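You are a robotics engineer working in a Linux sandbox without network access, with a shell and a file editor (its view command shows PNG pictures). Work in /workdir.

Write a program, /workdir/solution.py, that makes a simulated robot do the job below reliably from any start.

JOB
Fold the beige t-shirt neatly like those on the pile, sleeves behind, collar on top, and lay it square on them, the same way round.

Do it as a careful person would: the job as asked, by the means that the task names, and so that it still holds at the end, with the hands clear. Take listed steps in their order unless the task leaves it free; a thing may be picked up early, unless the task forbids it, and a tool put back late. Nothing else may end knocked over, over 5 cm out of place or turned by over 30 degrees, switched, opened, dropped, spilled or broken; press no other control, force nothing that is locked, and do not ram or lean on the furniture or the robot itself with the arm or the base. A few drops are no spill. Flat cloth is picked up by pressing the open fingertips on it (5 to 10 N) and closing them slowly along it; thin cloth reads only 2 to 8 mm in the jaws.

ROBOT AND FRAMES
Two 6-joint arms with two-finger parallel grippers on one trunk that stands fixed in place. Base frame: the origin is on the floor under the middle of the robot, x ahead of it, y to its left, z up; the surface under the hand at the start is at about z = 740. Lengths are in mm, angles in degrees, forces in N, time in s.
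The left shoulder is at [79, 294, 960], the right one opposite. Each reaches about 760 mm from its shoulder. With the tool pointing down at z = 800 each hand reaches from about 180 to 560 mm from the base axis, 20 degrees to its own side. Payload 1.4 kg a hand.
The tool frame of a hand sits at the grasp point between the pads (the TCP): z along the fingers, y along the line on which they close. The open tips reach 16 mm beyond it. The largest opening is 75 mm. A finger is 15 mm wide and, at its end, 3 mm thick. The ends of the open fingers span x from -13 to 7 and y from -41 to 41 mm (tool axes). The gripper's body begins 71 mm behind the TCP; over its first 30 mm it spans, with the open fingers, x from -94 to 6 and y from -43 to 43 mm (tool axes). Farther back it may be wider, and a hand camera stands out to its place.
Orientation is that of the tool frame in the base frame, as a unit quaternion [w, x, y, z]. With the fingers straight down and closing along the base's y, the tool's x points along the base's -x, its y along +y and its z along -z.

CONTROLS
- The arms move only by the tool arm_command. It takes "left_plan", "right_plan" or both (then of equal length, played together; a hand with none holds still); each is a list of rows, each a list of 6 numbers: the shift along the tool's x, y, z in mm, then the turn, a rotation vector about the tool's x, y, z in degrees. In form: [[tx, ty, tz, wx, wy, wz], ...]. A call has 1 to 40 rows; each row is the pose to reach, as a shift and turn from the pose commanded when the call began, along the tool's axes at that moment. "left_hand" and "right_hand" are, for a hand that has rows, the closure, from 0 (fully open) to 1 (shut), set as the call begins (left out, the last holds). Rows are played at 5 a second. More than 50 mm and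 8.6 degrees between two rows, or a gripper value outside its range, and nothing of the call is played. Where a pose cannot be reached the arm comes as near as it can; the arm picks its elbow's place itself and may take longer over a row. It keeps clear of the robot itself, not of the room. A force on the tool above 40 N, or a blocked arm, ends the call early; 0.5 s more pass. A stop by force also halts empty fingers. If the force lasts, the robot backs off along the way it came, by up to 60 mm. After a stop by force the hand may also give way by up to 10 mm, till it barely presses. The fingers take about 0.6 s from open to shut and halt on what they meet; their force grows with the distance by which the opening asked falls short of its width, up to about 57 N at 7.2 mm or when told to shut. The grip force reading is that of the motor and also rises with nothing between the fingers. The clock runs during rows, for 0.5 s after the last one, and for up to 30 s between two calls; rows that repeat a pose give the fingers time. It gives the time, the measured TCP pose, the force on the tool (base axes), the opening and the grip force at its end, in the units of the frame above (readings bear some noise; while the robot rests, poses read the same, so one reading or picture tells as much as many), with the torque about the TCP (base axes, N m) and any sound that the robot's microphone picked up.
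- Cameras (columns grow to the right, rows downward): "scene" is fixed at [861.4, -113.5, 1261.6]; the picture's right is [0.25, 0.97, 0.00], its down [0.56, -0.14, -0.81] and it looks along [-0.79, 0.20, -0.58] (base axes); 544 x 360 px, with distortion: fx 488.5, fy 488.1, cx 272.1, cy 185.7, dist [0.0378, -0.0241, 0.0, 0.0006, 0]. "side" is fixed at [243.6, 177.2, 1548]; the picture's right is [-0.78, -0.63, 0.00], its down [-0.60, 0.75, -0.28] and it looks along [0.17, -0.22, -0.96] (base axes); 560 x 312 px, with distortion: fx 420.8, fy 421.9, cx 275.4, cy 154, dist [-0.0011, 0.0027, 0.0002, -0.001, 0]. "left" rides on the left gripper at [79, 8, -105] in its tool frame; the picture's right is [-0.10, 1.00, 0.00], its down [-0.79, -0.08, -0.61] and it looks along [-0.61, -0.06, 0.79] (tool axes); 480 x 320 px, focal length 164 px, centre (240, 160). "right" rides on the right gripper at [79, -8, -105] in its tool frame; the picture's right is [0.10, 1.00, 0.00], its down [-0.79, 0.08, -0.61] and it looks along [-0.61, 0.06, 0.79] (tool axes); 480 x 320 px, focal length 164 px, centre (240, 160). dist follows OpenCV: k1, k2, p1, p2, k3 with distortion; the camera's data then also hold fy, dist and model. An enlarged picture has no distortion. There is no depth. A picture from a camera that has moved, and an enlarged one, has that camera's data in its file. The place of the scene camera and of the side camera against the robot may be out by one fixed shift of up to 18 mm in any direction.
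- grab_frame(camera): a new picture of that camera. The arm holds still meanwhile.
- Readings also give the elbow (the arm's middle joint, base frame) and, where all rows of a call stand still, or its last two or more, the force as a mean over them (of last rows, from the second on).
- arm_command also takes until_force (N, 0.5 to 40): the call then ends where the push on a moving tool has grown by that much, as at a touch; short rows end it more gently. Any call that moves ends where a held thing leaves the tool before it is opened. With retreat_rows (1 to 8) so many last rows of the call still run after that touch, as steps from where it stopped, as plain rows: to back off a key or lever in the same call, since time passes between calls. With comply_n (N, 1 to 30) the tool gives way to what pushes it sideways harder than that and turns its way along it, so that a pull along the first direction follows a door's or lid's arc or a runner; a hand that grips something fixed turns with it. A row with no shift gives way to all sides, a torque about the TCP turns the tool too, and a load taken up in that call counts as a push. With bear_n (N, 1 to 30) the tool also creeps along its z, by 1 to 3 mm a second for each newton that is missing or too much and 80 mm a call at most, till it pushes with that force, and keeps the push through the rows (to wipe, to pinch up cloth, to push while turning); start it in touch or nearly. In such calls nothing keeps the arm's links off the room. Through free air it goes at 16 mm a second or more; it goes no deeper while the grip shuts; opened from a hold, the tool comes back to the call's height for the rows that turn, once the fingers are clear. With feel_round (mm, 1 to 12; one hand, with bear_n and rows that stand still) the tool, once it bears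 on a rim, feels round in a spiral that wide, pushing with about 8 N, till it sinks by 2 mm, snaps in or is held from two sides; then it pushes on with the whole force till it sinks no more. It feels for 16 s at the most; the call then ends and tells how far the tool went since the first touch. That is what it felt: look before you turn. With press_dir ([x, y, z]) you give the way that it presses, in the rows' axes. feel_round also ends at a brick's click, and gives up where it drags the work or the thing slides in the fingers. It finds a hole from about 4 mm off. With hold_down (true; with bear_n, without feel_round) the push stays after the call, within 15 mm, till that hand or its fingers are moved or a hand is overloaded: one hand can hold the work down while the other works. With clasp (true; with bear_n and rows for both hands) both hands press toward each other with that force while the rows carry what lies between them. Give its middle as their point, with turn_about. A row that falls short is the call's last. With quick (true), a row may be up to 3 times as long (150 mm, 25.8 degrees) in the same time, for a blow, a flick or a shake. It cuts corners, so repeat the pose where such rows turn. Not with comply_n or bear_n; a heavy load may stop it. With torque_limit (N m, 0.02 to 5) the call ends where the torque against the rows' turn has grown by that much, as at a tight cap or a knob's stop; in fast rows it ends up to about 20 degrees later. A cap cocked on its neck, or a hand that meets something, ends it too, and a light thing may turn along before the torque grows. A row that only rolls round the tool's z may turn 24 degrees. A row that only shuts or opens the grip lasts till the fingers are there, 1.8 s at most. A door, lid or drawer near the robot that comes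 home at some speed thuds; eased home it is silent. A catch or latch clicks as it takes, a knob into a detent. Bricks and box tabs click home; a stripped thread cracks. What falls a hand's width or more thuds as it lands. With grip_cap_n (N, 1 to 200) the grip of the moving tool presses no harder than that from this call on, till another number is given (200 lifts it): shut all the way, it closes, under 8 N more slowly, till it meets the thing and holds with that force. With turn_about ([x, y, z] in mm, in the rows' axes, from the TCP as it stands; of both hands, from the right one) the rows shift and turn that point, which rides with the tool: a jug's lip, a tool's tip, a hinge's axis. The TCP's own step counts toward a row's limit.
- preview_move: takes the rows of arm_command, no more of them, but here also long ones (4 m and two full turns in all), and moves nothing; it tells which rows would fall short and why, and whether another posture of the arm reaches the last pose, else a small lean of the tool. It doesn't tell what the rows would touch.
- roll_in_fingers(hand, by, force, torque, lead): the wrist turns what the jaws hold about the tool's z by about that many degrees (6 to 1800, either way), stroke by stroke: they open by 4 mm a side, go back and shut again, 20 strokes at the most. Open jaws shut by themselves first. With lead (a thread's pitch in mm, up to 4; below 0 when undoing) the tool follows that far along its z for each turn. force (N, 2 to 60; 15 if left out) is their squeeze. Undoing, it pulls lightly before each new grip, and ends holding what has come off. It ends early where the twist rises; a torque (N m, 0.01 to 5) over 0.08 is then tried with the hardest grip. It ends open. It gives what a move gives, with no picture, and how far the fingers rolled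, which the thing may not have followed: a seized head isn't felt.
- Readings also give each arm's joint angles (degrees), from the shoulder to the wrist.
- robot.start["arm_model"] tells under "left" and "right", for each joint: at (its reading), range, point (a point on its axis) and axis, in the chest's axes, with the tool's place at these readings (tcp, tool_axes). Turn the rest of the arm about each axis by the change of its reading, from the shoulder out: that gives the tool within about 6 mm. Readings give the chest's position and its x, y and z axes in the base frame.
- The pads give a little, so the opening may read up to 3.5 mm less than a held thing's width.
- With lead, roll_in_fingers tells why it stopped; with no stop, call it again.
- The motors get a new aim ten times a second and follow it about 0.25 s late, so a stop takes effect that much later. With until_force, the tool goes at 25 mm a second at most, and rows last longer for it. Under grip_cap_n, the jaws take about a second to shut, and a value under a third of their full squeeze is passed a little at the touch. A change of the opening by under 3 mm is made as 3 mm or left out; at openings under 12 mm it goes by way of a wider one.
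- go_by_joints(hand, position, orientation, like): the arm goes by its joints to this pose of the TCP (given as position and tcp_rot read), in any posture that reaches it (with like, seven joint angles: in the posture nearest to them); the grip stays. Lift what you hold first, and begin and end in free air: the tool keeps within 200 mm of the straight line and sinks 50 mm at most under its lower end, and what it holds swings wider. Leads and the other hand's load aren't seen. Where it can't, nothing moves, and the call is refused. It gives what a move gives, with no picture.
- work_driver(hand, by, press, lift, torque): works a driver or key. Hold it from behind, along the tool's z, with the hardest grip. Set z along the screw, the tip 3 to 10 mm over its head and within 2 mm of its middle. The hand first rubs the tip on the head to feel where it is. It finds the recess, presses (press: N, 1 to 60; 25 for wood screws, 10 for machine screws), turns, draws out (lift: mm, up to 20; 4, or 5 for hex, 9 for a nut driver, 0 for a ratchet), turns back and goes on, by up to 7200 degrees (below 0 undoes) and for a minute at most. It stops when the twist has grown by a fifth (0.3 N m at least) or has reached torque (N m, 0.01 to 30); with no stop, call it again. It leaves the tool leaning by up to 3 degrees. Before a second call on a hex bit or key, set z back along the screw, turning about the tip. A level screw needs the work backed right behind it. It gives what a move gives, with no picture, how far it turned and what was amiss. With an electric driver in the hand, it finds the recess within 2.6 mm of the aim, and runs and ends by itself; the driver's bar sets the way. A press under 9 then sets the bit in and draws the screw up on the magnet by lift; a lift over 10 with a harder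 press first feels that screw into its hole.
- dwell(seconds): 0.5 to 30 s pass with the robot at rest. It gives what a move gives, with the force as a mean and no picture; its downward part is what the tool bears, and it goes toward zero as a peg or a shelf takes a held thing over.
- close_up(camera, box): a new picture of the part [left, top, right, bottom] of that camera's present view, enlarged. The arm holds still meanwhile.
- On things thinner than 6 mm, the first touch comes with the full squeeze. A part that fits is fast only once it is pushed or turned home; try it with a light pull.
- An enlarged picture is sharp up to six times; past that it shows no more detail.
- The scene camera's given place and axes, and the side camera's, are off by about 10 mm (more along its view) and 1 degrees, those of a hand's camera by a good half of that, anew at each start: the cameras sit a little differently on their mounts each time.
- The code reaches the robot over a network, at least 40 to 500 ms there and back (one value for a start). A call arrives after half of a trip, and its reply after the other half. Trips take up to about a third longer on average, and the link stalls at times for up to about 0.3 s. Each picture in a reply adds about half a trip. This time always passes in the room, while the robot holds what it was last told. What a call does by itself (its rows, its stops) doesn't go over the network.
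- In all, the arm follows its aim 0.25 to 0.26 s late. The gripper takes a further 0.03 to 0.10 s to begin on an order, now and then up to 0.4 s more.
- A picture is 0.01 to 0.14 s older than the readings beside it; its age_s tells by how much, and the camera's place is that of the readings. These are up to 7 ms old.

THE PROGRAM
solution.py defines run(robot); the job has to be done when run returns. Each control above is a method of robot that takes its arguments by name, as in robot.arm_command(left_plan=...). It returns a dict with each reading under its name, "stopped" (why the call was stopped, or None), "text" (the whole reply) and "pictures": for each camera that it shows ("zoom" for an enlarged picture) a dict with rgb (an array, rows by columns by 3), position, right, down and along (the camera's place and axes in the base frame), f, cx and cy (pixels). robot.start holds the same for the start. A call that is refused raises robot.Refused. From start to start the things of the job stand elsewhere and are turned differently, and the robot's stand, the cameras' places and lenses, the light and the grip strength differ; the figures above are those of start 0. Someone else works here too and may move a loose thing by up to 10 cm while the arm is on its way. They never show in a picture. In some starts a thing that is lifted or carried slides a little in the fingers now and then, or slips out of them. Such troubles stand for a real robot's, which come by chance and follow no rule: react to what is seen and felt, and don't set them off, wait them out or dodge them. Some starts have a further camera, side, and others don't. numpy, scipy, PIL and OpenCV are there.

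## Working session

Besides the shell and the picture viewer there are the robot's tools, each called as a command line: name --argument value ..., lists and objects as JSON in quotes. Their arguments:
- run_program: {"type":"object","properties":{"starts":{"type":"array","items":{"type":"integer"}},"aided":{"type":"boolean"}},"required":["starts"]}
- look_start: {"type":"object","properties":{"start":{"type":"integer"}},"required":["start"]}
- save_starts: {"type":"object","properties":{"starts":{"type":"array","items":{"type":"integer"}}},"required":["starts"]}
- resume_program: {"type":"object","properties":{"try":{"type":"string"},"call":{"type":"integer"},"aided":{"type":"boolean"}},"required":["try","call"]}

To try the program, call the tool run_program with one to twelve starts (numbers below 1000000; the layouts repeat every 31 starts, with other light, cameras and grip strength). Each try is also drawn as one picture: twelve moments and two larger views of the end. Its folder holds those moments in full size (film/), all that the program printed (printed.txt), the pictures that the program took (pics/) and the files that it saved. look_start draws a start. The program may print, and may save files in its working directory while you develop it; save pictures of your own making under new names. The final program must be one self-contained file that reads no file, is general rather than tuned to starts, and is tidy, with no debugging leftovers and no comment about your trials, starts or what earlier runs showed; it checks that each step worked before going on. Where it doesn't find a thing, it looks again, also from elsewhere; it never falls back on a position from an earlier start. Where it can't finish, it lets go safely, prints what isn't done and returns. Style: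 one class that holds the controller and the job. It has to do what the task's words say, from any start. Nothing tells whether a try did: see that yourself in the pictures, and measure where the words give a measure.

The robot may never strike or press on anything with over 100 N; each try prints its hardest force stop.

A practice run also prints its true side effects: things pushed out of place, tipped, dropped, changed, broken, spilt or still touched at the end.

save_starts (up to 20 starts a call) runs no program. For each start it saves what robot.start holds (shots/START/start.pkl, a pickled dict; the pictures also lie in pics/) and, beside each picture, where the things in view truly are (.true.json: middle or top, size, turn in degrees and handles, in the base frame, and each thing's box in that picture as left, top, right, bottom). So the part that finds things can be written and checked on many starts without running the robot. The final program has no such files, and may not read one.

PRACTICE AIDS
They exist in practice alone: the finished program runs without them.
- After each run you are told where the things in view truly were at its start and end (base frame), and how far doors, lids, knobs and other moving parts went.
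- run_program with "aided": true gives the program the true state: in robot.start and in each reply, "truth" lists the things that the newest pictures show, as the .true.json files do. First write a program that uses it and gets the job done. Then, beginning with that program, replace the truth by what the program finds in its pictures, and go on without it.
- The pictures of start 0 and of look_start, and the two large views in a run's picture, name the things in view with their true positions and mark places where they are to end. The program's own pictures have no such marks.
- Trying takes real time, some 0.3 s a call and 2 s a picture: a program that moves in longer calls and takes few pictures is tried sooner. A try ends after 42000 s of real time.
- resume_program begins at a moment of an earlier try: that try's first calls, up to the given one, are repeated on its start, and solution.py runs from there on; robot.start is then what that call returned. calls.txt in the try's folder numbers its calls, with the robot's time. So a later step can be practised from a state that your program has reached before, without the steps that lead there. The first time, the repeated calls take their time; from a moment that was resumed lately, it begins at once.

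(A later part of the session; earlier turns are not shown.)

```bash
cd /workdir; mkdir -p dev; cat > dev/ov.py <<'E'
import pickle, json, numpy as np, cv2, glob
for s in range(31):
    d=pickle.load(open(f'shots/{s}/start.pkl','rb'))
    th={}
    for f in glob.glob(f'shots/{s}/pics/*.true.json'):
        for t in json.load(open(f))['things']:
            th[(t['name'],tuple(t['centre']))]=t
    print('==',s, d['left_position'],d['right_position'], list(d['pictures']), d['pictures']['scene']['position'])
    for k,t in th.items():
        if 'shirt' in k[0]:
            print('   ',{a:b for a,b in t.items() if a not in('box','corners','tilt')})
    print('    others',[(k[0],k[1]) for k in th if 'shirt' not in k[0]])
E
python3 dev/ov.py
```

```text
== 0 [342.9, 195.5, 953.2] [265.9, -60.2, 995.7] ['scene', 'right', 'left', 'side'] [ 861.4 -113.5 1261.6]
    {'name': 'beige t-shirt', 'centre': [494.0, 53.0, 742.0], 'top_z': 748.0, 'own_corners': [[315.0, -168.0, 742.0], [227.0, 153.0, 742.0], [538.0, 327.0, 743.0], [671.0, -160.0, 743.0]], 'lies_open': 1.0, 'neck': [690.0, 107.0, 742.0]}
    {'name': 'folded beige t-shirt', 'centre': [522.0, -326.0, 771.0], 'size': [189.0, 229.0, 21.0], 'yaw': -80.0, 'foot_top_z': [761.0, 782.0]}
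    {'name': 'folded beige t-shirt', 'centre': [523.0, -318.0, 750.0], 'size': [189.0, 229.0, 21.0], 'yaw': -83.0, 'foot_top_z': [738.0, 762.0]}
    others [('side handle', (444.0, 470.0, 762.0)), ('water pan', (230.0, 458.0, 772.0)), ('lid knob', (343.0, 499.0, 757.0)), ('handle rest', (438.0, 494.0, 750.0)), ('side handle', (431.0, 518.0, 762.0))]
== 1 [301.0, 252.4, 1006.8] [271.1, -51.7, 953.3] ['scene', 'right', 'left', 'side'] [ 825.5  -25.2 1320.5]
    {'name': 'beige t-shirt', 'centre': [494.0, 124.0, 742.0], 'top_z': 748.0, 'own_corners': [[315.0, -98.0, 742.0], [227.0, 224.0, 742.0], [538.0, 398.0, 743.0], [671.0, -89.0, 743.0]], 'lies_open': 1.0, 'neck': [690.0, 178.0, 742.0]}
    {'name': 'folded beige t-shirt', 'centre': [508.0, -275.0, 771.0], 'size': [189.0, 229.0, 21.0], 'yaw': -81.0, 'foot_top_z': [761.0, 782.0]}
    {'name': 'folded beige t-shirt', 'centre': [509.0, -267.0, 750.0], 'size': [189.0, 229.0, 21.0], 'yaw': -84.0, 'foot_top_z': [738.0, 762.0]}
    others [('water pan', (230.0, 529.0, 772.0)), ('side handle', (444.0, 541.0, 762.0)), ('lid knob', (343.0, 570.0, 757.0)), ('handle rest', (438.0, 565.0, 750.0)), ('side handle', (431.0, 589.0, 762.0))]
== 2 [353.0, 177.9, 952.9] [314.5, -109.3, 976.0] ['scene', 'right', 'left', 'side'] [ 693.7 -110.3 1438.5]
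    {'name': 'beige t-shirt', 'centre': [494.0, 53.0, 742.0], 'top_z': 748.0, 'own_corners': [[315.0, -168.0, 742.0], [227.0, 153.0, 742.0], [538.0, 327.0, 743.0], [671.0, -160.0, 743.0]], 'lies_open': 1.0, 'neck': [690.0, 107.0, 742.0]}
    {'name': 'folded beige t-shirt', 'centre': [543.0, -331.0, 771.0], 'size': [189.0, 229.0, 21.0], 'yaw': -96.0, 'foot_top_z': [761.0, 782.0]}
    {'name': 'folded beige t-shirt', 'centre': [546.0, -327.0, 750.0], 'size': [189.0, 229.0, 21.0], 'yaw': -99.0, 'foot_top_z': [738.0, 762.0]}
    others [('side handle', (444.0, 470.0, 762.0)), ('water pan', (230.0, 458.0, 772.0)), ('lid knob', (343.0, 499.0, 757.0)), ('handle rest', (438.0, 494.0, 750.0)), ('side handle', (431.0, 518.0, 762.0))]
== 3 [344.6, 254.4, 988.1] [271.7, -38.3, 952.6] ['scene', 'right', 'left', 'side'] [ 783.7  169.4 1345.5]
    {'name': 'beige t-shirt', 'centre': [459.0, 89.0, 742.0], 'top_z': 748.0, 'own_corners': [[279.0, -133.0, 742.0], [191.0, 188.0, 742.0], [503.0, 363.0, 743.0], [636.0, -124.0, 743.0]], 'lies_open': 1.0, 'neck': [654.0, 142.0, 742.0]}
    {'name': 'folded beige t-shirt', 'centre': [482.0, -295.0, 771.0], 'size': [189.0, 229.0, 21.0], 'yaw': -81.0, 'foot_top_z': [761.0, 782.0]}
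    {'name': 'folded beige t-shirt', 'centre': [482.0, -288.0, 750.0], 'size': [189.0, 229.0, 21.0], 'yaw': -83.0, 'foot_top_z': [738.0, 762.0]}
    others [('side handle', (409.0, 505.0, 762.0)), ('lid knob', (307.0, 535.0, 757.0)), ('water pan', (194.0, 493.0, 772.0)), ('handle rest', (402.0, 530.0, 750.0)), ('side handle', (396.0, 554.0, 762.0))]
== 4 [316.4, 116.3, 953.1] [304.0, -139.4, 1011.7] ['scene', 'right', 'left', 'side'] [ 653.3  144.8 1432. ]
    {'name': 'beige t-shirt', 'centre': [459.0, -53.0, 742.0], 'top_z': 748.0, 'own_corners': [[279.0, -274.0, 742.0], [191.0, 47.0, 742.0], [503.0, 221.0, 743.0], [636.0, -266.0, 743.0]], 'lies_open': 1.0, 'neck': [654.0, 1.0, 742.0]}
    others [('side handle', (409.0, 364.0, 762.0)), ('water pan', (194.0, 352.0, 772.0)), ('lid knob', (307.0, 393.0, 757.0)), ('handle rest', (402.0, 388.0, 750.0)), ('side handle', (396.0, 412.0, 762.0))]
== 5 [267.3, 53.7, 953.3] [286.8, -170.4, 994.8] ['scene', 'right', 'left', 'side'] [ 836.1 -106.9 1280. ]
    {'name': 'beige t-shirt', 'centre': [459.0, -53.0, 742.0], 'top_z': 748.0, 'own_corners': [[279.0, -274.0, 742.0], [191.0, 47.0, 742.0], [503.0, 221.0, 743.0], [636.0, -266.0, 743.0]], 'lies_open': 1.0, 'neck': [654.0, 1.0, 742.0]}
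    {'name': 'folded beige t-shirt', 'centre': [478.0, -476.0, 771.0], 'size': [189.0, 229.0, 21.0], 'yaw': -73.0, 'foot_top_z': [761.0, 782.0]}
    {'name': 'folded beige t-shirt', 'centre': [478.0, -466.0, 750.0], 'size': [189.0, 229.0, 21.0], 'yaw': -76.0, 'foot_top_z': [738.0, 762.0]}
    others [('water pan', (194.0, 352.0, 772.0)), ('side handle', (409.0, 364.0, 762.0)), ('lid knob', (307.0, 393.0, 757.0)), ('handle rest', (402.0, 388.0, 750.0)), ('side handle', (396.0, 412.0, 762.0))]
== 6 [297.7, 260.2, 991.2] [268.6, -43.9, 953.1] ['scene', 'right', 'left', 'side'] [ 731.6  103.8 1403.4]
    {'name': 'beige t-shirt', 'centre': [459.0, 160.0, 742.0], 'top_z': 748.0, 'own_corners': [[279.0, -62.0, 742.0], [191.0, 259.0, 742.0], [503.0, 433.0, 743.0], [636.0, -54.0, 743.0]], 'lies_open': 1.0, 'neck': [654.0, 213.0, 742.0]}
    {'name': 'folded beige t-shirt', 'centre': [487.0, -283.0, 771.0], 'size': [189.0, 229.0, 21.0], 'yaw': -88.0, 'foot_top_z': [761.0, 782.0]}
    {'name': 'folded beige t-shirt', 'centre': [489.0, -277.0, 750.0], 'size': [189.0, 229.0, 21.0], 'yaw': -90.0, 'foot_top_z': [738.0, 762.0]}
    others [('water pan', (194.0, 564.0, 772.0)), ('side handle', (409.0, 576.0, 762.0)), ('lid knob', (307.0, 605.0, 757.0)), ('handle rest', (402.0, 600.0, 750.0)), ('side handle', (396.0, 624.0, 762.0))]
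== 7 [255.0, 99.2, 1010.5] [338.3, -202.5, 952.7] ['scene', 'right', 'left', 'side'] [ 821.8 -154.3 1287.6]
    {'name': 'beige t-shirt', 'centre': [459.0, -53.0, 742.0], 'top_z': 748.0, 'own_corners': [[279.0, -274.0, 742.0], [191.0, 47.0, 742.0], [503.0, 221.0, 743.0], [636.0, -266.0, 743.0]], 'lies_open': 1.0, 'neck': [654.0, 1.0, 742.0]}
    {'name': 'folded beige t-shirt', 'centre': [482.0, -474.0, 771.0], 'size': [189.0, 229.0, 21.0], 'yaw': -79.0, 'foot_top_z': [761.0, 782.0]}
    {'name': 'folded beige t-shirt', 'centre': [482.0, -466.0, 750.0], 'size': [189.0, 229.0, 21.0], 'yaw': -81.0, 'foot_top_z': [738.0, 762.0]}
    others [('water pan', (194.0, 352.0, 772.0)), ('lid knob', (307.0, 393.0, 757.0)), ('side handle', (409.0, 364.0, 762.0)), ('handle rest', (402.0, 388.0, 750.0)), ('side handle', (396.0, 412.0, 762.0))]
== 8 [310.9, 118.5, 953.4] [262.3, -81.3, 994.3] ['scene', 'right', 'left', 'side'] [ 763.6 -259.5 1287.5]
    {'name': 'beige t-shirt', 'centre': [459.0, 18.0, 742.0], 'top_z': 748.0, 'own_corners': [[279.0, -204.0, 742.0], [191.0, 118.0, 742.0], [503.0, 292.0, 743.0], [636.0, -195.0, 743.0]], 'lies_open': 1.0, 'neck': [654.0, 72.0, 742.0]}
    {'name': 'folded beige t-shirt', 'centre': [471.0, -392.0, 771.0], 'size': [189.0, 229.0, 21.0], 'yaw': -81.0, 'foot_top_z': [761.0, 782.0]}
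    others [('side handle', (409.0, 435.0, 762.0)), ('water pan', (194.0, 423.0, 772.0)), ('lid knob', (307.0, 464.0, 757.0)), ('handle rest', (402.0, 459.0, 750.0)), ('side handle', (396.0, 483.0, 762.0))]
== 9 [344.8, 196.3, 952.8] [311.1, -124.0, 952.2] ['scene', 'right', 'left', 'side'] [ 813.2  -86.4 1305.2]
    {'name': 'beige t-shirt', 'centre': [459.0, 18.0, 742.0], 'top_z': 748.0, 'own_corners': [[279.0, -204.0, 742.0], [191.0, 118.0, 742.0], [503.0, 292.0, 743.0], [636.0, -195.0, 743.0]], 'lies_open': 1.0, 'neck': [654.0, 72.0, 742.0]}
    {'name': 'folded beige t-shirt', 'centre': [471.0, -390.0, 771.0], 'size': [189.0, 229.0, 21.0], 'yaw': -86.0, 'foot_top_z': [761.0, 782.0]}
    {'name': 'folded beige t-shirt', 'centre': [473.0, -384.0, 750.0], 'size': [189.0, 229.0, 21.0], 'yaw': -89.0, 'foot_top_z': [738.0, 762.0]}
    others [('side handle', (409.0, 435.0, 762.0)), ('lid knob', (307.0, 464.0, 757.0)), ('water pan', (194.0, 423.0, 772.0)), ('handle rest', (402.0, 459.0, 750.0)), ('side handle', (396.0, 483.0, 762.0)), ('smoker lid', (314.0, 611.0, 775.0))]
== 10 [294.0, 156.9, 1023.6] [315.3, -109.7, 954.1] ['scene', 'right', 'left', 'side'] [ 708.  -109.3 1403. ]
    {'name': 'beige t-shirt', 'centre': [459.0, 18.0, 742.0], 'top_z': 748.0, 'own_corners': [[279.0, -204.0, 742.0], [191.0, 118.0, 742.0], [503.0, 292.0, 743.0], [636.0, -195.0, 743.0]], 'lies_open': 1.0, 'neck': [654.0, 72.0, 742.0]}
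    {'name': 'folded beige t-shirt', 'centre': [463.0, -370.0, 771.0], 'size': [189.0, 229.0, 21.0], 'yaw': -83.0, 'foot_top_z': [761.0, 782.0]}
    {'name': 'folded beige t-shirt', 'centre': [464.0, -362.0, 750.0], 'size': [189.0, 229.0, 21.0], 'yaw': -85.0, 'foot_top_z': [738.0, 762.0]}
    others [('water pan', (194.0, 423.0, 772.0)), ('side handle', (409.0, 435.0, 762.0)), ('lid knob', (307.0, 464.0, 757.0)), ('handle rest', (402.0, 459.0, 750.0)), ('side handle', (396.0, 483.0, 762.0))]
== 11 [296.8, 152.3, 1007.6] [262.9, -69.7, 977.7] ['scene', 'right', 'left', 'side'] [ 233.2 -499.  1279.6]
    {'name': 'beige t-shirt', 'centre': [494.0, 53.0, 742.0], 'top_z': 748.0, 'own_corners': [[315.0, -168.0, 742.0], [227.0, 153.0, 742.0], [538.0, 327.0, 743.0], [671.0, -160.0, 743.0]], 'lies_open': 1.0, 'neck': [690.0, 107.0, 742.0]}
    {'name': 'folded beige t-shirt', 'centre': [499.0, -330.0, 771.0], 'size': [189.0, 229.0, 21.0], 'yaw': -71.0, 'foot_top_z': [761.0, 782.0]}
    {'name': 'folded beige t-shirt', 'centre': [498.0, -320.0, 750.0], 'size': [189.0, 229.0, 21.0], 'yaw': -73.0, 'foot_top_z': [738.0, 762.0]}
    others [('water pan', (230.0, 458.0, 772.0)), ('side handle', (444.0, 470.0, 762.0)), ('lid knob', (343.0, 499.0, 757.0))]
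== 12 [349.7, 183.6, 953.8] [318.2, -99.6, 983.9] ['scene', 'right', 'left', 'side'] [ 743.9   92.2 1418.1]
    {'name': 'beige t-shirt', 'centre': [494.0, 53.0, 742.0], 'top_z': 748.0, 'own_corners': [[315.0, -168.0, 742.0], [227.0, 153.0, 742.0], [538.0, 327.0, 743.0], [671.0, -160.0, 743.0]], 'lies_open': 1.0, 'neck': [690.0, 107.0, 742.0]}
    {'name': 'folded beige t-shirt', 'centre': [506.0, -359.0, 771.0], 'size': [189.0, 229.0, 21.0], 'yaw': -71.0, 'foot_top_z': [761.0, 782.0]}
    {'name': 'folded beige t-shirt', 'centre': [505.0, -349.0, 750.0], 'size': [189.0, 229.0, 21.0], 'yaw': -74.0, 'foot_top_z': [738.0, 762.0]}
    others [('side handle', (444.0, 470.0, 762.0)), ('water pan', (230.0, 458.0, 772.0)), ('lid knob', (343.0, 499.0, 757.0)), ('handle rest', (438.0, 494.0, 750.0)), ('side handle', (431.0, 518.0, 762.0))]
== 13 [266.2, 74.0, 1012.4] [299.5, -145.4, 1009.4] ['scene', 'right', 'left', 'side'] [ 140.6 -575.7 1220.1]
    {'name': 'beige t-shirt', 'centre': [459.0, -53.0, 742.0], 'top_z': 748.0, 'own_corners': [[279.0, -274.0, 742.0], [191.0, 47.0, 742.0], [503.0, 221.0, 743.0], [636.0, -266.0, 743.0]], 'lies_open': 1.0, 'neck': [654.0, 1.0, 742.0]}
    {'name': 'folded beige t-shirt', 'centre': [498.0, -443.0, 771.0], 'size': [189.0, 229.0, 21.0], 'yaw': -66.0, 'foot_top_z': [761.0, 782.0]}
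    {'name': 'folded beige t-shirt', 'centre': [498.0, -433.0, 750.0], 'size': [189.0, 229.0, 21.0], 'yaw': -69.0, 'foot_top_z': [738.0, 762.0]}
    others [('water pan', (194.0, 352.0, 772.0)), ('side handle', (409.0, 364.0, 762.0)), ('lid knob', (307.0, 393.0, 757.0)), ('handle rest', (402.0, 388.0, 750.0)), ('side handle', (396.0, 412.0, 762.0))]
== 14 [344.2, 200.4, 978.6] [354.7, -173.2, 953.2] ['scene', 'right', 'left', 'side'] [ 801.  -257.  1242.9]
    {'name': 'beige t-shirt', 'centre': [459.0, 18.0, 742.0], 'top_z': 748.0, 'own_corners': [[279.0, -204.0, 742.0], [191.0, 118.0, 742.0], [503.0, 292.0, 743.0], [636.0, -195.0, 743.0]], 'lies_open': 1.0, 'neck': [654.0, 72.0, 742.0]}
    {'name': 'folded beige t-shirt', 'centre': [467.0, -370.0, 771.0], 'size': [189.0, 229.0, 21.0], 'yaw': -74.0, 'foot_top_z': [761.0, 782.0]}
    {'name': 'folded beige t-shirt', 'centre': [466.0, -360.0, 750.0], 'size': [189.0, 229.0, 21.0], 'yaw': -77.0, 'foot_top_z': [738.0, 762.0]}
    others [('side handle', (409.0, 435.0, 762.0)), ('lid knob', (307.0, 464.0, 757.0)), ('water pan', (194.0, 423.0, 772.0)), ('handle rest', (402.0, 459.0, 750.0)), ('side handle', (396.0, 483.0, 762.0))]
== 15 [293.7, 165.6, 1017.5] [357.0, -170.2, 953.1] ['scene', 'right', 'left', 'side'] [ 833.1 -186.2 1247.1]
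    {'name': 'beige t-shirt', 'centre': [459.0, 18.0, 742.0], 'top_z': 748.0, 'own_corners': [[279.0, -204.0, 742.0], [191.0, 118.0, 742.0], [503.0, 292.0, 743.0], [636.0, -195.0, 743.0]], 'lies_open': 1.0, 'neck': [654.0, 72.0, 742.0]}
    {'name': 'folded beige t-shirt', 'centre': [519.0, -383.0, 771.0], 'size': [189.0, 229.0, 21.0], 'yaw': -62.0, 'foot_top_z': [761.0, 782.0]}
    {'name': 'folded beige t-shirt', 'centre': [521.0, -376.0, 750.0], 'size': [189.0, 229.0, 21.0], 'yaw': -65.0, 'foot_top_z': [738.0, 762.0]}
    others [('water pan', (194.0, 423.0, 772.0)), ('side handle', (409.0, 435.0, 762.0)), ('lid knob', (307.0, 464.0, 757.0)), ('handle rest', (402.0, 459.0, 750.0)), ('side handle', (396.0, 483.0, 762.0))]
== 16 [285.8, 177.0, 997.2] [324.4, -86.1, 953.3] ['scene', 'right', 'left', 'side'] [ 875.7 -125.2 1266. ]
    {'name': 'beige t-shirt', 'centre': [530.0, 89.0, 742.0], 'top_z': 748.0, 'own_corners': [[350.0, -133.0, 742.0], [262.0, 188.0, 742.0], [574.0, 363.0, 743.0], [707.0, -124.0, 743.0]], 'lies_open': 1.0, 'neck': [725.0, 142.0, 742.0]}
    {'name': 'folded beige t-shirt', 'centre': [551.0, -345.0, 771.0], 'size': [189.0, 229.0, 21.0], 'yaw': -85.0, 'foot_top_z': [761.0, 782.0]}
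    {'name': 'folded beige t-shirt', 'centre': [552.0, -338.0, 750.0], 'size': [189.0, 229.0, 21.0], 'yaw': -87.0, 'foot_top_z': [738.0, 762.0]}
    others [('water pan', (265.0, 493.0, 772.0)), ('lid knob', (378.0, 535.0, 757.0)), ('side handle', (480.0, 505.0, 762.0))]
== 17 [321.2, 229.1, 1019.6] [318.4, -81.6, 953.7] ['scene', 'right', 'left', 'side'] [ 797.5 -118.  1288.4]
    {'name': 'beige t-shirt', 'centre': [459.0, 89.0, 742.0], 'top_z': 748.0, 'own_corners': [[279.0, -133.0, 742.0], [191.0, 188.0, 742.0], [503.0, 363.0, 743.0], [636.0, -124.0, 743.0]], 'lies_open': 1.0, 'neck': [654.0, 142.0, 742.0]}
    {'name': 'folded beige t-shirt', 'centre': [489.0, -321.0, 771.0], 'size': [189.0, 229.0, 21.0], 'yaw': -64.0, 'foot_top_z': [761.0, 782.0]}
    {'name': 'folded beige t-shirt', 'centre': [489.0, -312.0, 750.0], 'size': [189.0, 229.0, 21.0], 'yaw': -67.0, 'foot_top_z': [738.0, 762.0]}
    others [('side handle', (409.0, 505.0, 762.0)), ('water pan', (194.0, 493.0, 772.0)), ('lid knob', (307.0, 535.0, 757.0)), ('handle rest', (402.0, 530.0, 750.0)), ('side handle', (396.0, 554.0, 762.0))]
== 18 [326.3, 68.8, 954.2] [330.0, -218.0, 1000.2] ['scene', 'right', 'left', 'side'] [ 807.3 -325.6 1235.8]
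    {'name': 'beige t-shirt', 'centre': [459.0, -53.0, 742.0], 'top_z': 748.0, 'own_corners': [[279.0, -274.0, 742.0], [191.0, 47.0, 742.0], [503.0, 221.0, 743.0], [636.0, -266.0, 743.0]], 'lies_open': 1.0, 'neck': [654.0, 1.0, 742.0]}
    {'name': 'folded beige t-shirt', 'centre': [487.0, -465.0, 771.0], 'size': [189.0, 229.0, 21.0], 'yaw': -85.0, 'foot_top_z': [761.0, 782.0]}
    {'name': 'folded beige t-shirt', 'centre': [488.0, -458.0, 750.0], 'size': [189.0, 229.0, 21.0], 'yaw': -87.0, 'foot_top_z': [738.0, 762.0]}
    others [('side handle', (409.0, 364.0, 762.0)), ('water pan', (194.0, 352.0, 772.0)), ('lid knob', (307.0, 393.0, 757.0)), ('handle rest', (402.0, 388.0, 750.0)), ('side handle', (396.0, 412.0, 762.0))]
== 19 [342.4, 197.6, 974.9] [320.7, -90.1, 953.4] ['scene', 'right', 'left', 'side'] [ 854.7   90.3 1303.8]
    {'name': 'beige t-shirt', 'centre': [494.0, 53.0, 742.0], 'top_z': 748.0, 'own_corners': [[315.0, -168.0, 742.0], [227.0, 153.0, 742.0], [538.0, 327.0, 743.0], [671.0, -160.0, 743.0]], 'lies_open': 1.0, 'neck': [690.0, 107.0, 742.0]}
    {'name': 'folded beige t-shirt', 'centre': [546.0, -358.0, 771.0], 'size': [189.0, 229.0, 21.0], 'yaw': -72.0, 'foot_top_z': [761.0, 782.0]}
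    {'name': 'folded beige t-shirt', 'centre': [546.0, -349.0, 750.0], 'size': [189.0, 229.0, 21.0], 'yaw': -75.0, 'foot_top_z': [738.0, 762.0]}
    others [('side handle', (444.0, 470.0, 762.0)), ('water pan', (230.0, 458.0, 772.0)), ('lid knob', (343.0, 499.0, 757.0)), ('handle rest', (438.0, 494.0, 750.0)), ('side handle', (431.0, 518.0, 762.0))]
== 20 [338.5, 205.6, 952.3] [271.7, -37.6, 953.3] ['scene', 'right', 'left', 'side'] [ 693.2  313.3 1371.5]
    {'name': 'beige t-shirt', 'centre': [459.0, 89.0, 742.0], 'top_z': 748.0, 'own_corners': [[279.0, -133.0, 742.0], [191.0, 188.0, 742.0], [503.0, 363.0, 743.0], [636.0, -124.0, 743.0]], 'lies_open': 1.0, 'neck': [654.0, 142.0, 742.0]}
    {'name': 'folded beige t-shirt', 'centre': [496.0, -330.0, 771.0], 'size': [189.0, 229.0, 21.0], 'yaw': -82.0, 'foot_top_z': [761.0, 782.0]}
    {'name': 'folded beige t-shirt', 'centre': [497.0, -322.0, 750.0], 'size': [189.0, 229.0, 21.0], 'yaw': -85.0, 'foot_top_z': [738.0, 762.0]}
    others [('side handle', (409.0, 505.0, 762.0)), ('water pan', (194.0, 493.0, 772.0)), ('lid knob', (307.0, 535.0, 757.0)), ('handle rest', (402.0, 530.0, 750.0)), ('side handle', (396.0, 554.0, 762.0))]
== 21 [353.9, 184.1, 952.5] [308.2, -123.7, 989.5] ['scene', 'right', 'left', 'side'] [ 800.4 -142.2 1299.8]
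    {'name': 'beige t-shirt', 'centre': [459.0, 18.0, 742.0], 'top_z': 748.0, 'own_corners': [[279.0, -204.0, 742.0], [191.0, 118.0, 742.0], [503.0, 292.0, 743.0], [636.0, -195.0, 743.0]], 'lies_open': 1.0, 'neck': [654.0, 72.0, 742.0]}
    {'name': 'folded beige t-shirt', 'centre': [481.0, -375.0, 771.0], 'size': [189.0, 229.0, 21.0], 'yaw': -87.0, 'foot_top_z': [761.0, 782.0]}
    {'name': 'folded beige t-shirt', 'centre': [483.0, -369.0, 750.0], 'size': [189.0, 229.0, 21.0], 'yaw': -90.0, 'foot_top_z': [738.0, 762.0]}
    others [('side handle', (409.0, 435.0, 762.0)), ('lid knob', (307.0, 464.0, 757.0)), ('handle rest', (402.0, 459.0, 750.0)), ('water pan', (194.0, 423.0, 772.0)), ('side handle', (396.0, 483.0, 762.0))]
== 22 [257.8, 91.4, 995.2] [350.8, -183.4, 953.1] ['scene', 'right', 'left', 'side'] [ 246.   481.3 1290.8]
    {'name': 'beige t-shirt', 'centre': [459.0, -53.0, 742.0], 'top_z': 748.0, 'own_corners': [[279.0, -274.0, 742.0], [191.0, 47.0, 742.0], [503.0, 221.0, 743.0], [636.0, -266.0, 743.0]], 'lies_open': 1.0, 'neck': [654.0, 1.0, 742.0]}
    {'name': 'folded beige t-shirt', 'centre': [473.0, -506.0, 771.0], 'size': [189.0, 229.0, 21.0], 'yaw': -92.0, 'foot_top_z': [761.0, 782.0]}
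    {'name': 'folded beige t-shirt', 'centre': [475.0, -501.0, 750.0], 'size': [189.0, 229.0, 21.0], 'yaw': -94.0, 'foot_top_z': [738.0, 762.0]}
    others [('water pan', (194.0, 352.0, 772.0)), ('lid knob', (307.0, 393.0, 757.0)), ('side handle', (409.0, 364.0, 762.0)), ('handle rest', (402.0, 388.0, 750.0)), ('side handle', (396.0, 412.0, 762.0))]
== 23 [270.8, 53.2, 952.9] [359.5, -162.1, 953.0] ['scene', 'right', 'left', 'side'] [ 805.6 -172.4 1309.3]
    {'name': 'beige t-shirt', 'centre': [459.0, -53.0, 742.0], 'top_z': 748.0, 'own_corners': [[279.0, -274.0, 742.0], [191.0, 47.0, 742.0], [503.0, 221.0, 743.0], [636.0, -266.0, 743.0]], 'lies_open': 1.0, 'neck': [654.0, 1.0, 742.0]}
    {'name': 'folded beige t-shirt', 'centre': [551.0, -476.0, 771.0], 'size': [189.0, 229.0, 21.0], 'yaw': -100.0, 'foot_top_z': [761.0, 782.0]}
    {'name': 'folded beige t-shirt', 'centre': [554.0, -472.0, 750.0], 'size': [189.0, 229.0, 21.0], 'yaw': -102.0, 'foot_top_z': [738.0, 762.0]}
    others [('water pan', (194.0, 352.0, 772.0)), ('side handle', (409.0, 364.0, 762.0)), ('lid knob', (307.0, 393.0, 757.0)), ('handle rest', (402.0, 388.0, 750.0)), ('side handle', (396.0, 412.0, 762.0))]
== 24 [358.6, 168.8, 953.5] [324.8, -74.4, 953.7] ['scene', 'right', 'left', 'side'] [ 674.8  216.6 1438.8]
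    {'name': 'beige t-shirt', 'centre': [494.0, 53.0, 742.0], 'top_z': 748.0, 'own_corners': [[315.0, -168.0, 742.0], [227.0, 153.0, 742.0], [538.0, 327.0, 743.0], [671.0, -160.0, 743.0]], 'lies_open': 1.0, 'neck': [690.0, 107.0, 742.0]}
    {'name': 'folded beige t-shirt', 'centre': [509.0, -355.0, 771.0], 'size': [189.0, 229.0, 21.0], 'yaw': -81.0, 'foot_top_z': [761.0, 782.0]}
    {'name': 'folded beige t-shirt', 'centre': [510.0, -347.0, 750.0], 'size': [189.0, 229.0, 21.0], 'yaw': -84.0, 'foot_top_z': [738.0, 762.0]}
    others [('side handle', (444.0, 470.0, 762.0)), ('water pan', (230.0, 458.0, 772.0)), ('lid knob', (343.0, 499.0, 757.0)), ('handle rest', (438.0, 494.0, 750.0)), ('side handle', (431.0, 518.0, 762.0))]
== 25 [324.3, 226.8, 997.0] [271.6, -44.5, 1000.5] ['scene', 'right', 'left', 'side'] [ 873.2  173.4 1310.5]
    {'name': 'beige t-shirt', 'centre': [530.0, 89.0, 742.0], 'top_z': 748.0, 'own_corners': [[350.0, -133.0, 742.0], [262.0, 188.0, 742.0], [574.0, 363.0, 743.0], [707.0, -124.0, 743.0]], 'lies_open': 1.0, 'neck': [725.0, 142.0, 742.0]}
    {'name': 'folded beige t-shirt', 'centre': [551.0, -290.0, 771.0], 'size': [189.0, 229.0, 21.0], 'yaw': -70.0, 'foot_top_z': [761.0, 782.0]}
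    {'name': 'folded beige t-shirt', 'centre': [550.0, -280.0, 750.0], 'size': [189.0, 229.0, 21.0], 'yaw': -73.0, 'foot_top_z': [738.0, 762.0]}
    others [('water pan', (265.0, 493.0, 772.0)), ('lid knob', (378.0, 535.0, 757.0)), ('side handle', (480.0, 505.0, 762.0)), ('handle rest', (473.0, 530.0, 750.0)), ('side handle', (466.0, 554.0, 762.0))]
== 26 [312.2, 123.3, 953.6] [310.8, -120.6, 982.0] ['scene', 'right', 'left', 'side'] [ 697.3   32.8 1428.3]
    {'name': 'beige t-shirt', 'centre': [459.0, 18.0, 742.0], 'top_z': 748.0, 'own_corners': [[279.0, -204.0, 742.0], [191.0, 118.0, 742.0], [503.0, 292.0, 743.0], [636.0, -195.0, 743.0]], 'lies_open': 1.0, 'neck': [654.0, 72.0, 742.0]}
    {'name': 'folded beige t-shirt', 'centre': [473.0, -386.0, 771.0], 'size': [189.0, 229.0, 21.0], 'yaw': -79.0, 'foot_top_z': [761.0, 782.0]}
    {'name': 'folded beige t-shirt', 'centre': [474.0, -378.0, 750.0], 'size': [189.0, 229.0, 21.0], 'yaw': -82.0, 'foot_top_z': [738.0, 762.0]}
    others [('side handle', (409.0, 435.0, 762.0)), ('water pan', (194.0, 423.0, 772.0)), ('lid knob', (307.0, 464.0, 757.0)), ('handle rest', (402.0, 459.0, 750.0)), ('side handle', (396.0, 483.0, 762.0))]
== 27 [355.9, 174.3, 953.4] [309.4, -124.4, 978.9] ['scene', 'right', 'left', 'side'] [ 851.1 -110.6 1287.3]
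    {'name': 'beige t-shirt', 'centre': [494.0, 53.0, 742.0], 'top_z': 748.0, 'own_corners': [[315.0, -168.0, 742.0], [227.0, 153.0, 742.0], [538.0, 327.0, 743.0], [671.0, -160.0, 743.0]], 'lies_open': 1.0, 'neck': [690.0, 107.0, 742.0]}
    {'name': 'folded beige t-shirt', 'centre': [576.0, -368.0, 771.0], 'size': [189.0, 229.0, 21.0], 'yaw': -87.0, 'foot_top_z': [761.0, 782.0]}
    {'name': 'folded beige t-shirt', 'centre': [578.0, -362.0, 750.0], 'size': [189.0, 229.0, 21.0], 'yaw': -90.0, 'foot_top_z': [738.0, 762.0]}
    others [('side handle', (444.0, 470.0, 762.0)), ('water pan', (230.0, 458.0, 772.0)), ('lid knob', (343.0, 499.0, 757.0)), ('handle rest', (438.0, 494.0, 750.0)), ('side handle', (431.0, 518.0, 762.0))]
== 28 [300.3, 150.4, 1022.5] [356.8, -170.1, 952.9] ['scene', 'right', 'left', 'side'] [ 809.3 -223.9 1266.6]
    {'name': 'beige t-shirt', 'centre': [459.0, 18.0, 742.0], 'top_z': 748.0, 'own_corners': [[279.0, -204.0, 742.0], [191.0, 118.0, 742.0], [503.0, 292.0, 743.0], [636.0, -195.0, 743.0]], 'lies_open': 1.0, 'neck': [654.0, 72.0, 742.0]}
    {'name': 'folded beige t-shirt', 'centre': [524.0, -404.0, 771.0], 'size': [189.0, 229.0, 21.0], 'yaw': -83.0, 'foot_top_z': [761.0, 782.0]}
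    {'name': 'folded beige t-shirt', 'centre': [525.0, -396.0, 750.0], 'size': [189.0, 229.0, 21.0], 'yaw': -85.0, 'foot_top_z': [738.0, 762.0]}
    others [('water pan', (194.0, 423.0, 772.0)), ('side handle', (409.0, 435.0, 762.0)), ('lid knob', (307.0, 464.0, 757.0)), ('handle rest', (402.0, 459.0, 750.0)), ('side handle', (396.0, 483.0, 762.0))]
== 29 [335.2, 214.1, 952.4] [267.7, -65.4, 992.1] ['scene', 'right', 'left', 'side'] [ 795.1  -26.4 1367.2]
    {'name': 'beige t-shirt', 'centre': [494.0, 53.0, 742.0], 'top_z': 748.0, 'own_corners': [[315.0, -168.0, 742.0], [227.0, 153.0, 742.0], [538.0, 327.0, 743.0], [671.0, -160.0, 743.0]], 'lies_open': 1.0, 'neck': [690.0, 107.0, 742.0]}
    {'name': 'folded beige t-shirt', 'centre': [502.0, -347.0, 771.0], 'size': [189.0, 229.0, 21.0], 'yaw': -72.0, 'foot_top_z': [761.0, 782.0]}
    {'name': 'folded beige t-shirt', 'centre': [502.0, -338.0, 750.0], 'size': [189.0, 229.0, 21.0], 'yaw': -74.0, 'foot_top_z': [738.0, 762.0]}
    others [('water pan', (230.0, 458.0, 772.0)), ('side handle', (444.0, 470.0, 762.0)), ('lid knob', (343.0, 499.0, 757.0)), ('handle rest', (438.0, 494.0, 750.0)), ('side handle', (431.0, 518.0, 762.0))]
== 30 [267.3, 50.2, 953.1] [330.5, -215.6, 952.5] ['scene', 'right', 'left', 'side'] [ 806.2 -336.4 1224.1]
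    {'name': 'beige t-shirt', 'centre': [459.0, -53.0, 742.0], 'top_z': 748.0, 'own_corners': [[279.0, -274.0, 742.0], [191.0, 47.0, 742.0], [503.0, 221.0, 743.0], [636.0, -266.0, 743.0]], 'lies_open': 1.0, 'neck': [654.0, 1.0, 742.0]}
    {'name': 'folded beige t-shirt', 'centre': [502.0, -456.0, 771.0], 'size': [189.0, 229.0, 21.0], 'yaw': -61.0, 'foot_top_z': [761.0, 782.0]}
    {'name': 'folded beige t-shirt', 'centre': [504.0, -449.0, 750.0], 'size': [189.0, 229.0, 21.0], 'yaw': -63.0, 'foot_top_z': [738.0, 762.0]}
    others [('water pan', (194.0, 352.0, 772.0)), ('side handle', (409.0, 364.0, 762.0)), ('lid knob', (307.0, 393.0, 757.0)), ('handle rest', (402.0, 388.0, 750.0)), ('side handle', (396.0, 412.0, 762.0))]
```

```bash
cd /workdir; cat > dev/sheet.py <<'E'
import pickle, numpy as np, cv2, sys
def sheet(starts,out):
    rows=[]
    for s in starts:
        d=pickle.load(open(f'shots/{s}/start.pkl','rb'))
        r=[]
        for c in ['scene','side','left','right']:
            im=d['pictures'][c]['rgb'] if c in d['pictures'] else np.zeros((300,450,3),np.uint8)
            im=cv2.resize(im,(450,300)); cv2.putText(im,f'{s} {c}',(5,20),0,0.6,(255,255,0),2); r.append(im)
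        rows.append(np.hstack(r))
    cv2.imwrite(out,np.vstack(rows)[:,:,::-1])
sheet([1,2,4,11],'dev/a.png'); sheet([13,16,22,23],'dev/b.png')
E
python3 dev/sheet.py
```

```text
(no output)
```

View /workdir/dev/a.png

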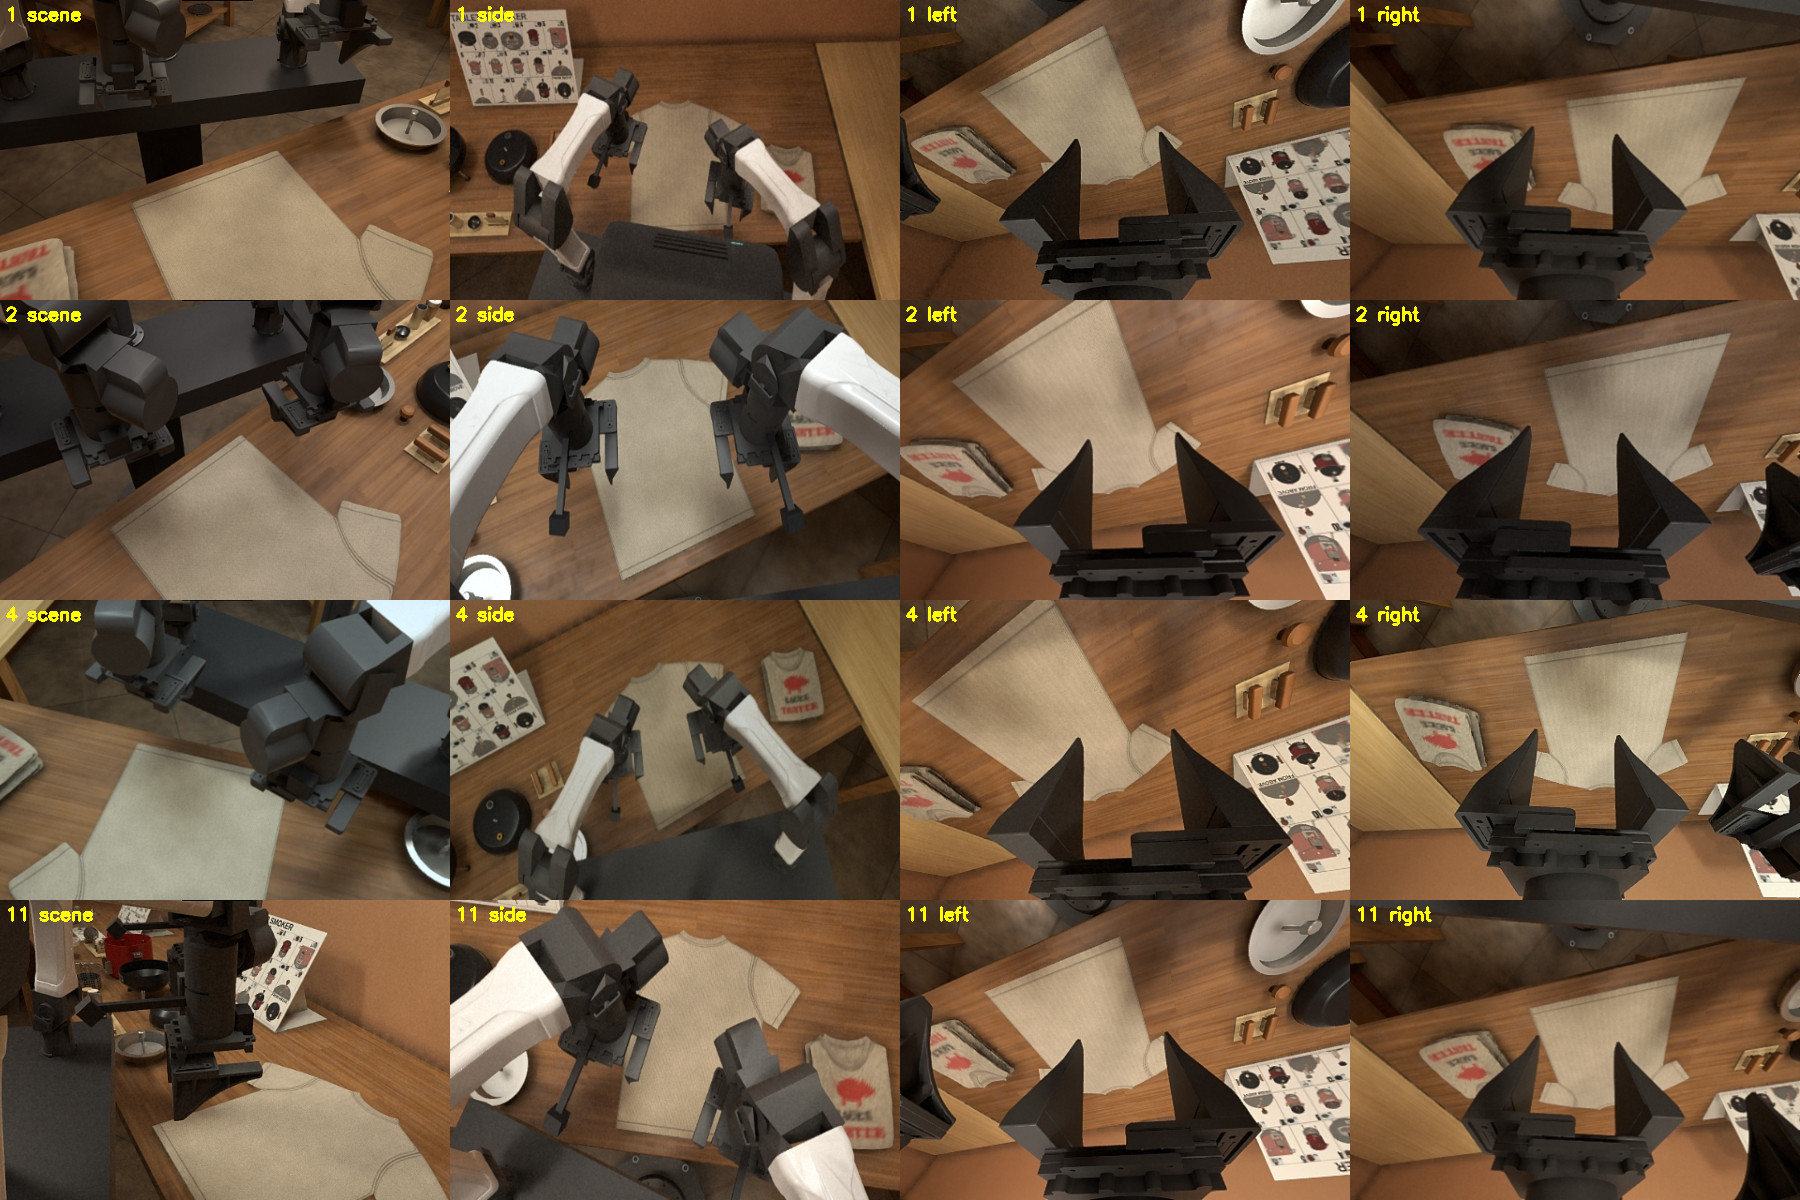

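View /workdir/dev/b.png

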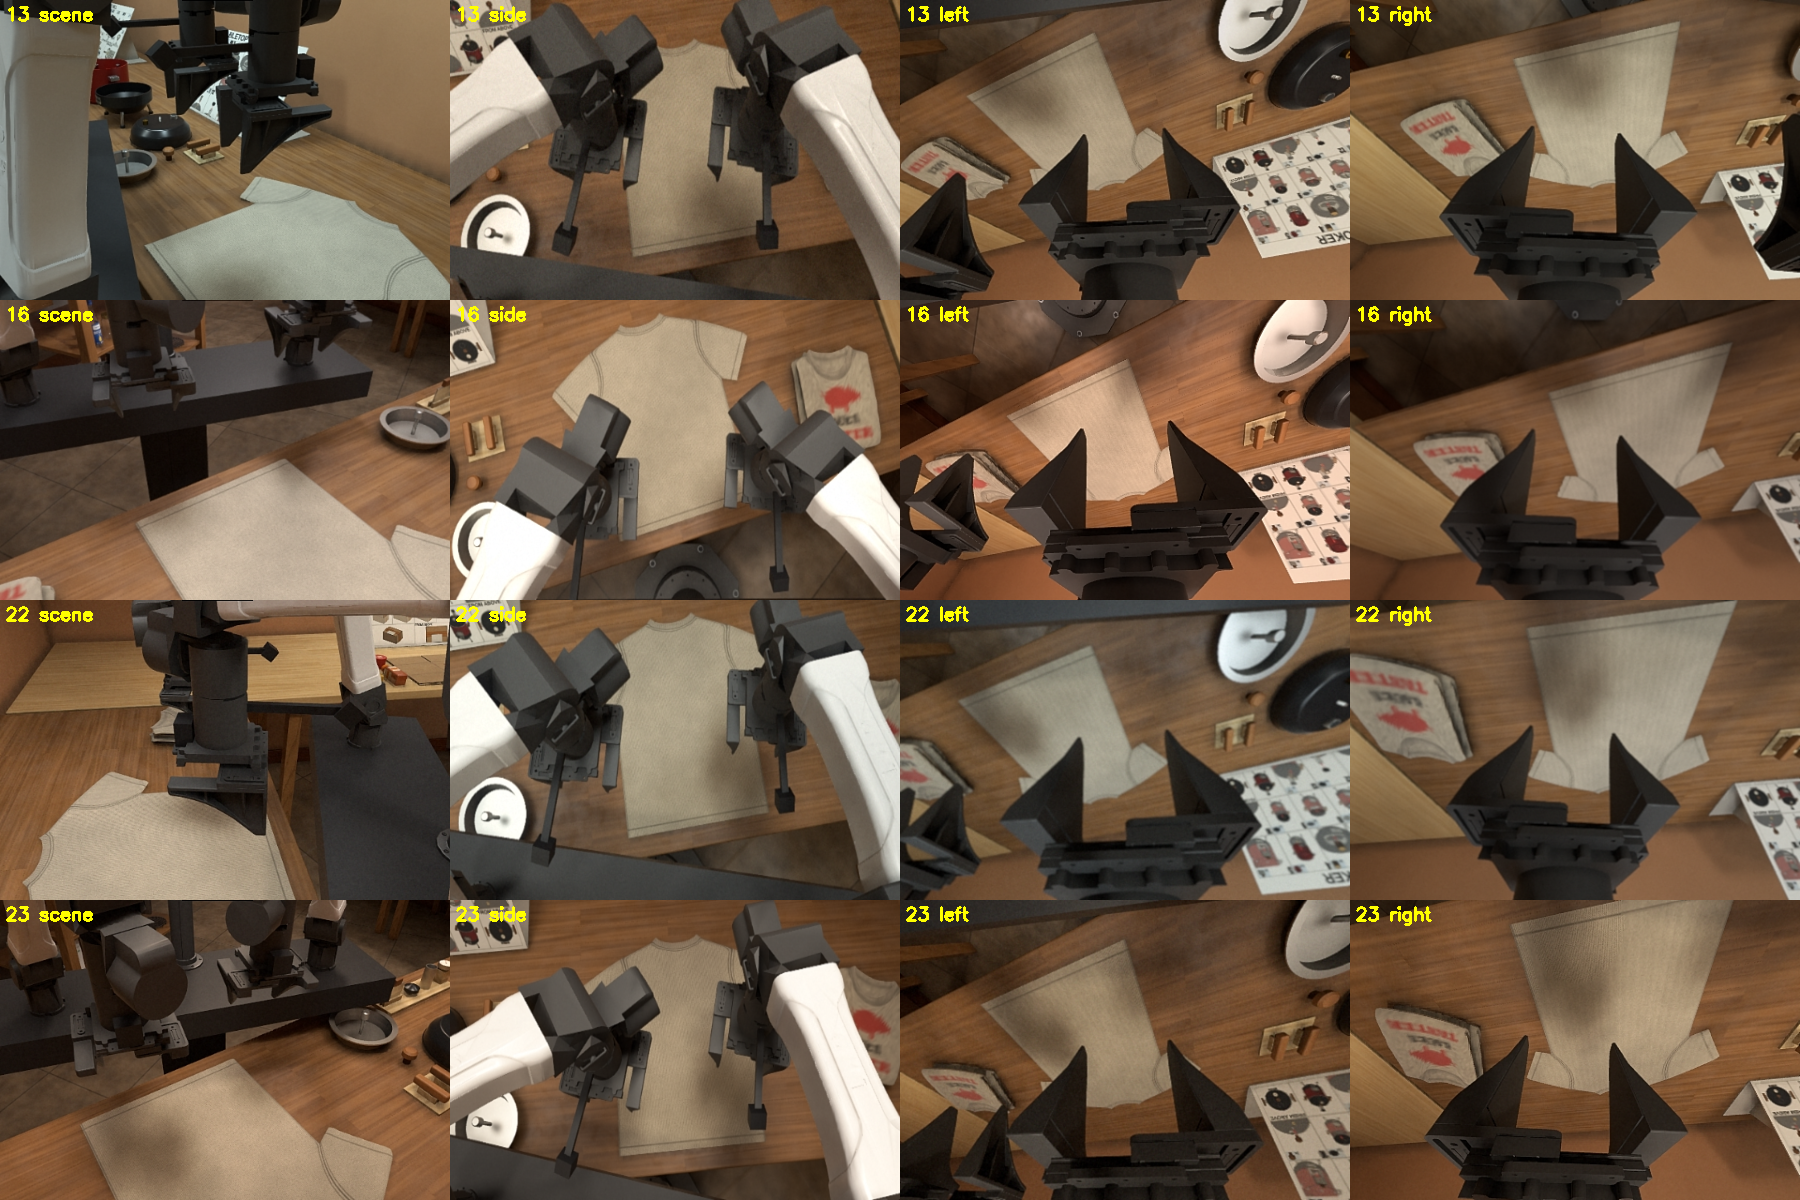

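```bash
cd /workdir; cat > dev/kin.py <<'E'
import pickle, numpy as np
from scipy.spatial.transform import Rotation as Rot
d=pickle.load(open('/workdir/shots/0/start.pkl','rb'))
class Arm:
    def __init__(s,m,chest):
        k=[0,1,3,4,5,6]
        s.at=np.array(m['at'])[k]; s.rng=np.array(m['range'])[k]
        s.pt=np.array(m['point'])[k]+chest; s.ax=np.array(m['axis'])[k]; s.ax/=np.linalg.norm(s.ax,axis=1)[:,None]
        s.tcp=np.array(m['tcp'])+chest; s.R=Rot.from_matrix(np.array(m['tool_axes']).T).as_matrix()
    def fk(s,q,full=False):
        R=np.eye(3); t=np.zeros(3); P=[];A=[]
        for i in range(6):
            p=R@s.pt[i]+t; a=R@s.ax[i]; P.append(p);A.append(a)
            Q=Rot.from_rotvec(a*np.radians(q[i]-s.at[i])).as_matrix()
            R=Q@R; t=Q@(t-p)+p
        if full: return R@s.tcp+t,R@s.R,np.array(P),np.array(A)
        return R@s.tcp+t,R@s.R
    def ik(s,p,R,q=None):
        q=s.at.copy() if q is None else q.copy()
        for it in range(60):
            x,M,P,A=s.fk(q,True)
            e=np.r_[p-x,200*Rot.from_matrix(R@M.T).as_rotvec()]
            if np.abs(e).max()<0.2: break
            J=np.vstack([np.cross(A,x-P).T,200*A.T])
            dq=np.degrees(J.T@np.linalg.solve(J@J.T+100*np.eye(6),e))
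            dq*=min(1,20/np.abs(dq).max())
            q=np.clip(q+dq,s.rng[:,0],s.rng[:,1])
        return q,np.linalg.norm(e)
arms={h:Arm(d['arm_model'][h],np.array(d['chest position'])) for h in('left','right')}
def tool(yaw,tilt=0,az=0):
    R=Rot.from_euler('z',yaw,degrees=True).as_matrix()@np.diag([-1.,1,-1])
    a=np.radians(az)
    return Rot.from_rotvec(np.array([np.sin(a),-np.cos(a),0])*np.radians(tilt)).as_matrix()@R
if __name__=='__main__':
    a=arms['right']
    for q in ([0,0,90,0,90,0],[0,0,90,88,90,0],[0,90,2,0,90,0]):
        x,M,P,A=a.fk(np.array(q,float),True); print(q,x.round(),'\n',P.round(),'\n',M.round(2))
    for z in (756,800,900,1000,1100,1200):
      for tilt in (-20,0,15,30,45,60,75,90):
        ok=[]
        for r in range(60,820,10):
            q,e=a.ik(np.array([60+r,-300,z]),tool(0,tilt,0),np.array([0,20,90,45,90,0.]))
            if e<1: ok.append(r)
        print(z,tilt,(min(ok),max(ok)) if ok else None)
E
python3 dev/kin.py
```

```text
[0, 0, 90, 0, 90, 0] [ 565. -300. 1240.] 
 [[  60. -300.  919.]
 [  80. -300.  960.]
 [  80. -300. 1224.]
 [ 325. -300. 1284.]
 [ 399. -300. 1324.]
 [ 434. -300. 1284.]] 
 [[-0. -0.  1.]
 [ 0.  1.  0.]
 [-1.  0. -0.]]
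[0, 0, 90, 88, 90, 0] [ 289. -300. 1042.] 
 [[  60. -300.  919.]
 [  80. -300.  960.]
 [  80. -300. 1224.]
 [ 325. -300. 1284.]
 [ 367. -300. 1212.]
 [ 329. -300. 1175.]] 
 [[-1.    0.    0.03]
 [ 0.    1.    0.  ]
 [-0.03  0.   -1.  ]]
[0, 90, 2, 0, 90, 0] [ 829. -300.  959.] 
 [[  60. -300.  919.]
 [  80. -300.  960.]
 [ 344. -300.  960.]
 [ 591. -300. 1011.]
 [ 666. -300. 1048.]
 [ 700. -300. 1008.]] 
 [[-0.04 -0.    1.  ]
 [ 0.    1.    0.  ]
 [-1.    0.   -0.04]]
756 -20 (60, 400)
756 0 (60, 490)
756 15 (120, 550)
756 30 (190, 610)
756 45 (250, 670)
756 60 (320, 720)
756 75 (460, 740)
756 90 (580, 750)
800 -20 (60, 390)
800 0 (60, 480)
800 15 (60, 550)
800 30 (150, 610)
800 45 (240, 670)
800 60 (300, 720)
800 75 (420, 750)
800 90 (560, 760)
900 -20 (60, 330)
900 0 (60, 450)
900 15 (60, 520)
900 30 (60, 590)
900 45 (110, 650)
900 60 (180, 710)
900 75 (320, 750)
900 90 (470, 770)
1000 -20 None
1000 0 (90, 350)
1000 15 (70, 460)
1000 30 (60, 540)
1000 45 (60, 610)
1000 60 (110, 680)
1000 75 (190, 730)
1000 90 (240, 770)
1100 -20 None
1100 0 None
1100 15 None
1100 30 (120, 460)
1100 45 (70, 540)
1100 60 (60, 620)
1100 75 (70, 690)
1100 90 (180, 740)
1200 -20 None
1200 0 None
1200 15 None
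1200 30 None
1200 45 (170, 420)
1200 60 (80, 530)
1200 75 (60, 620)
1200 90 (60, 690)
```

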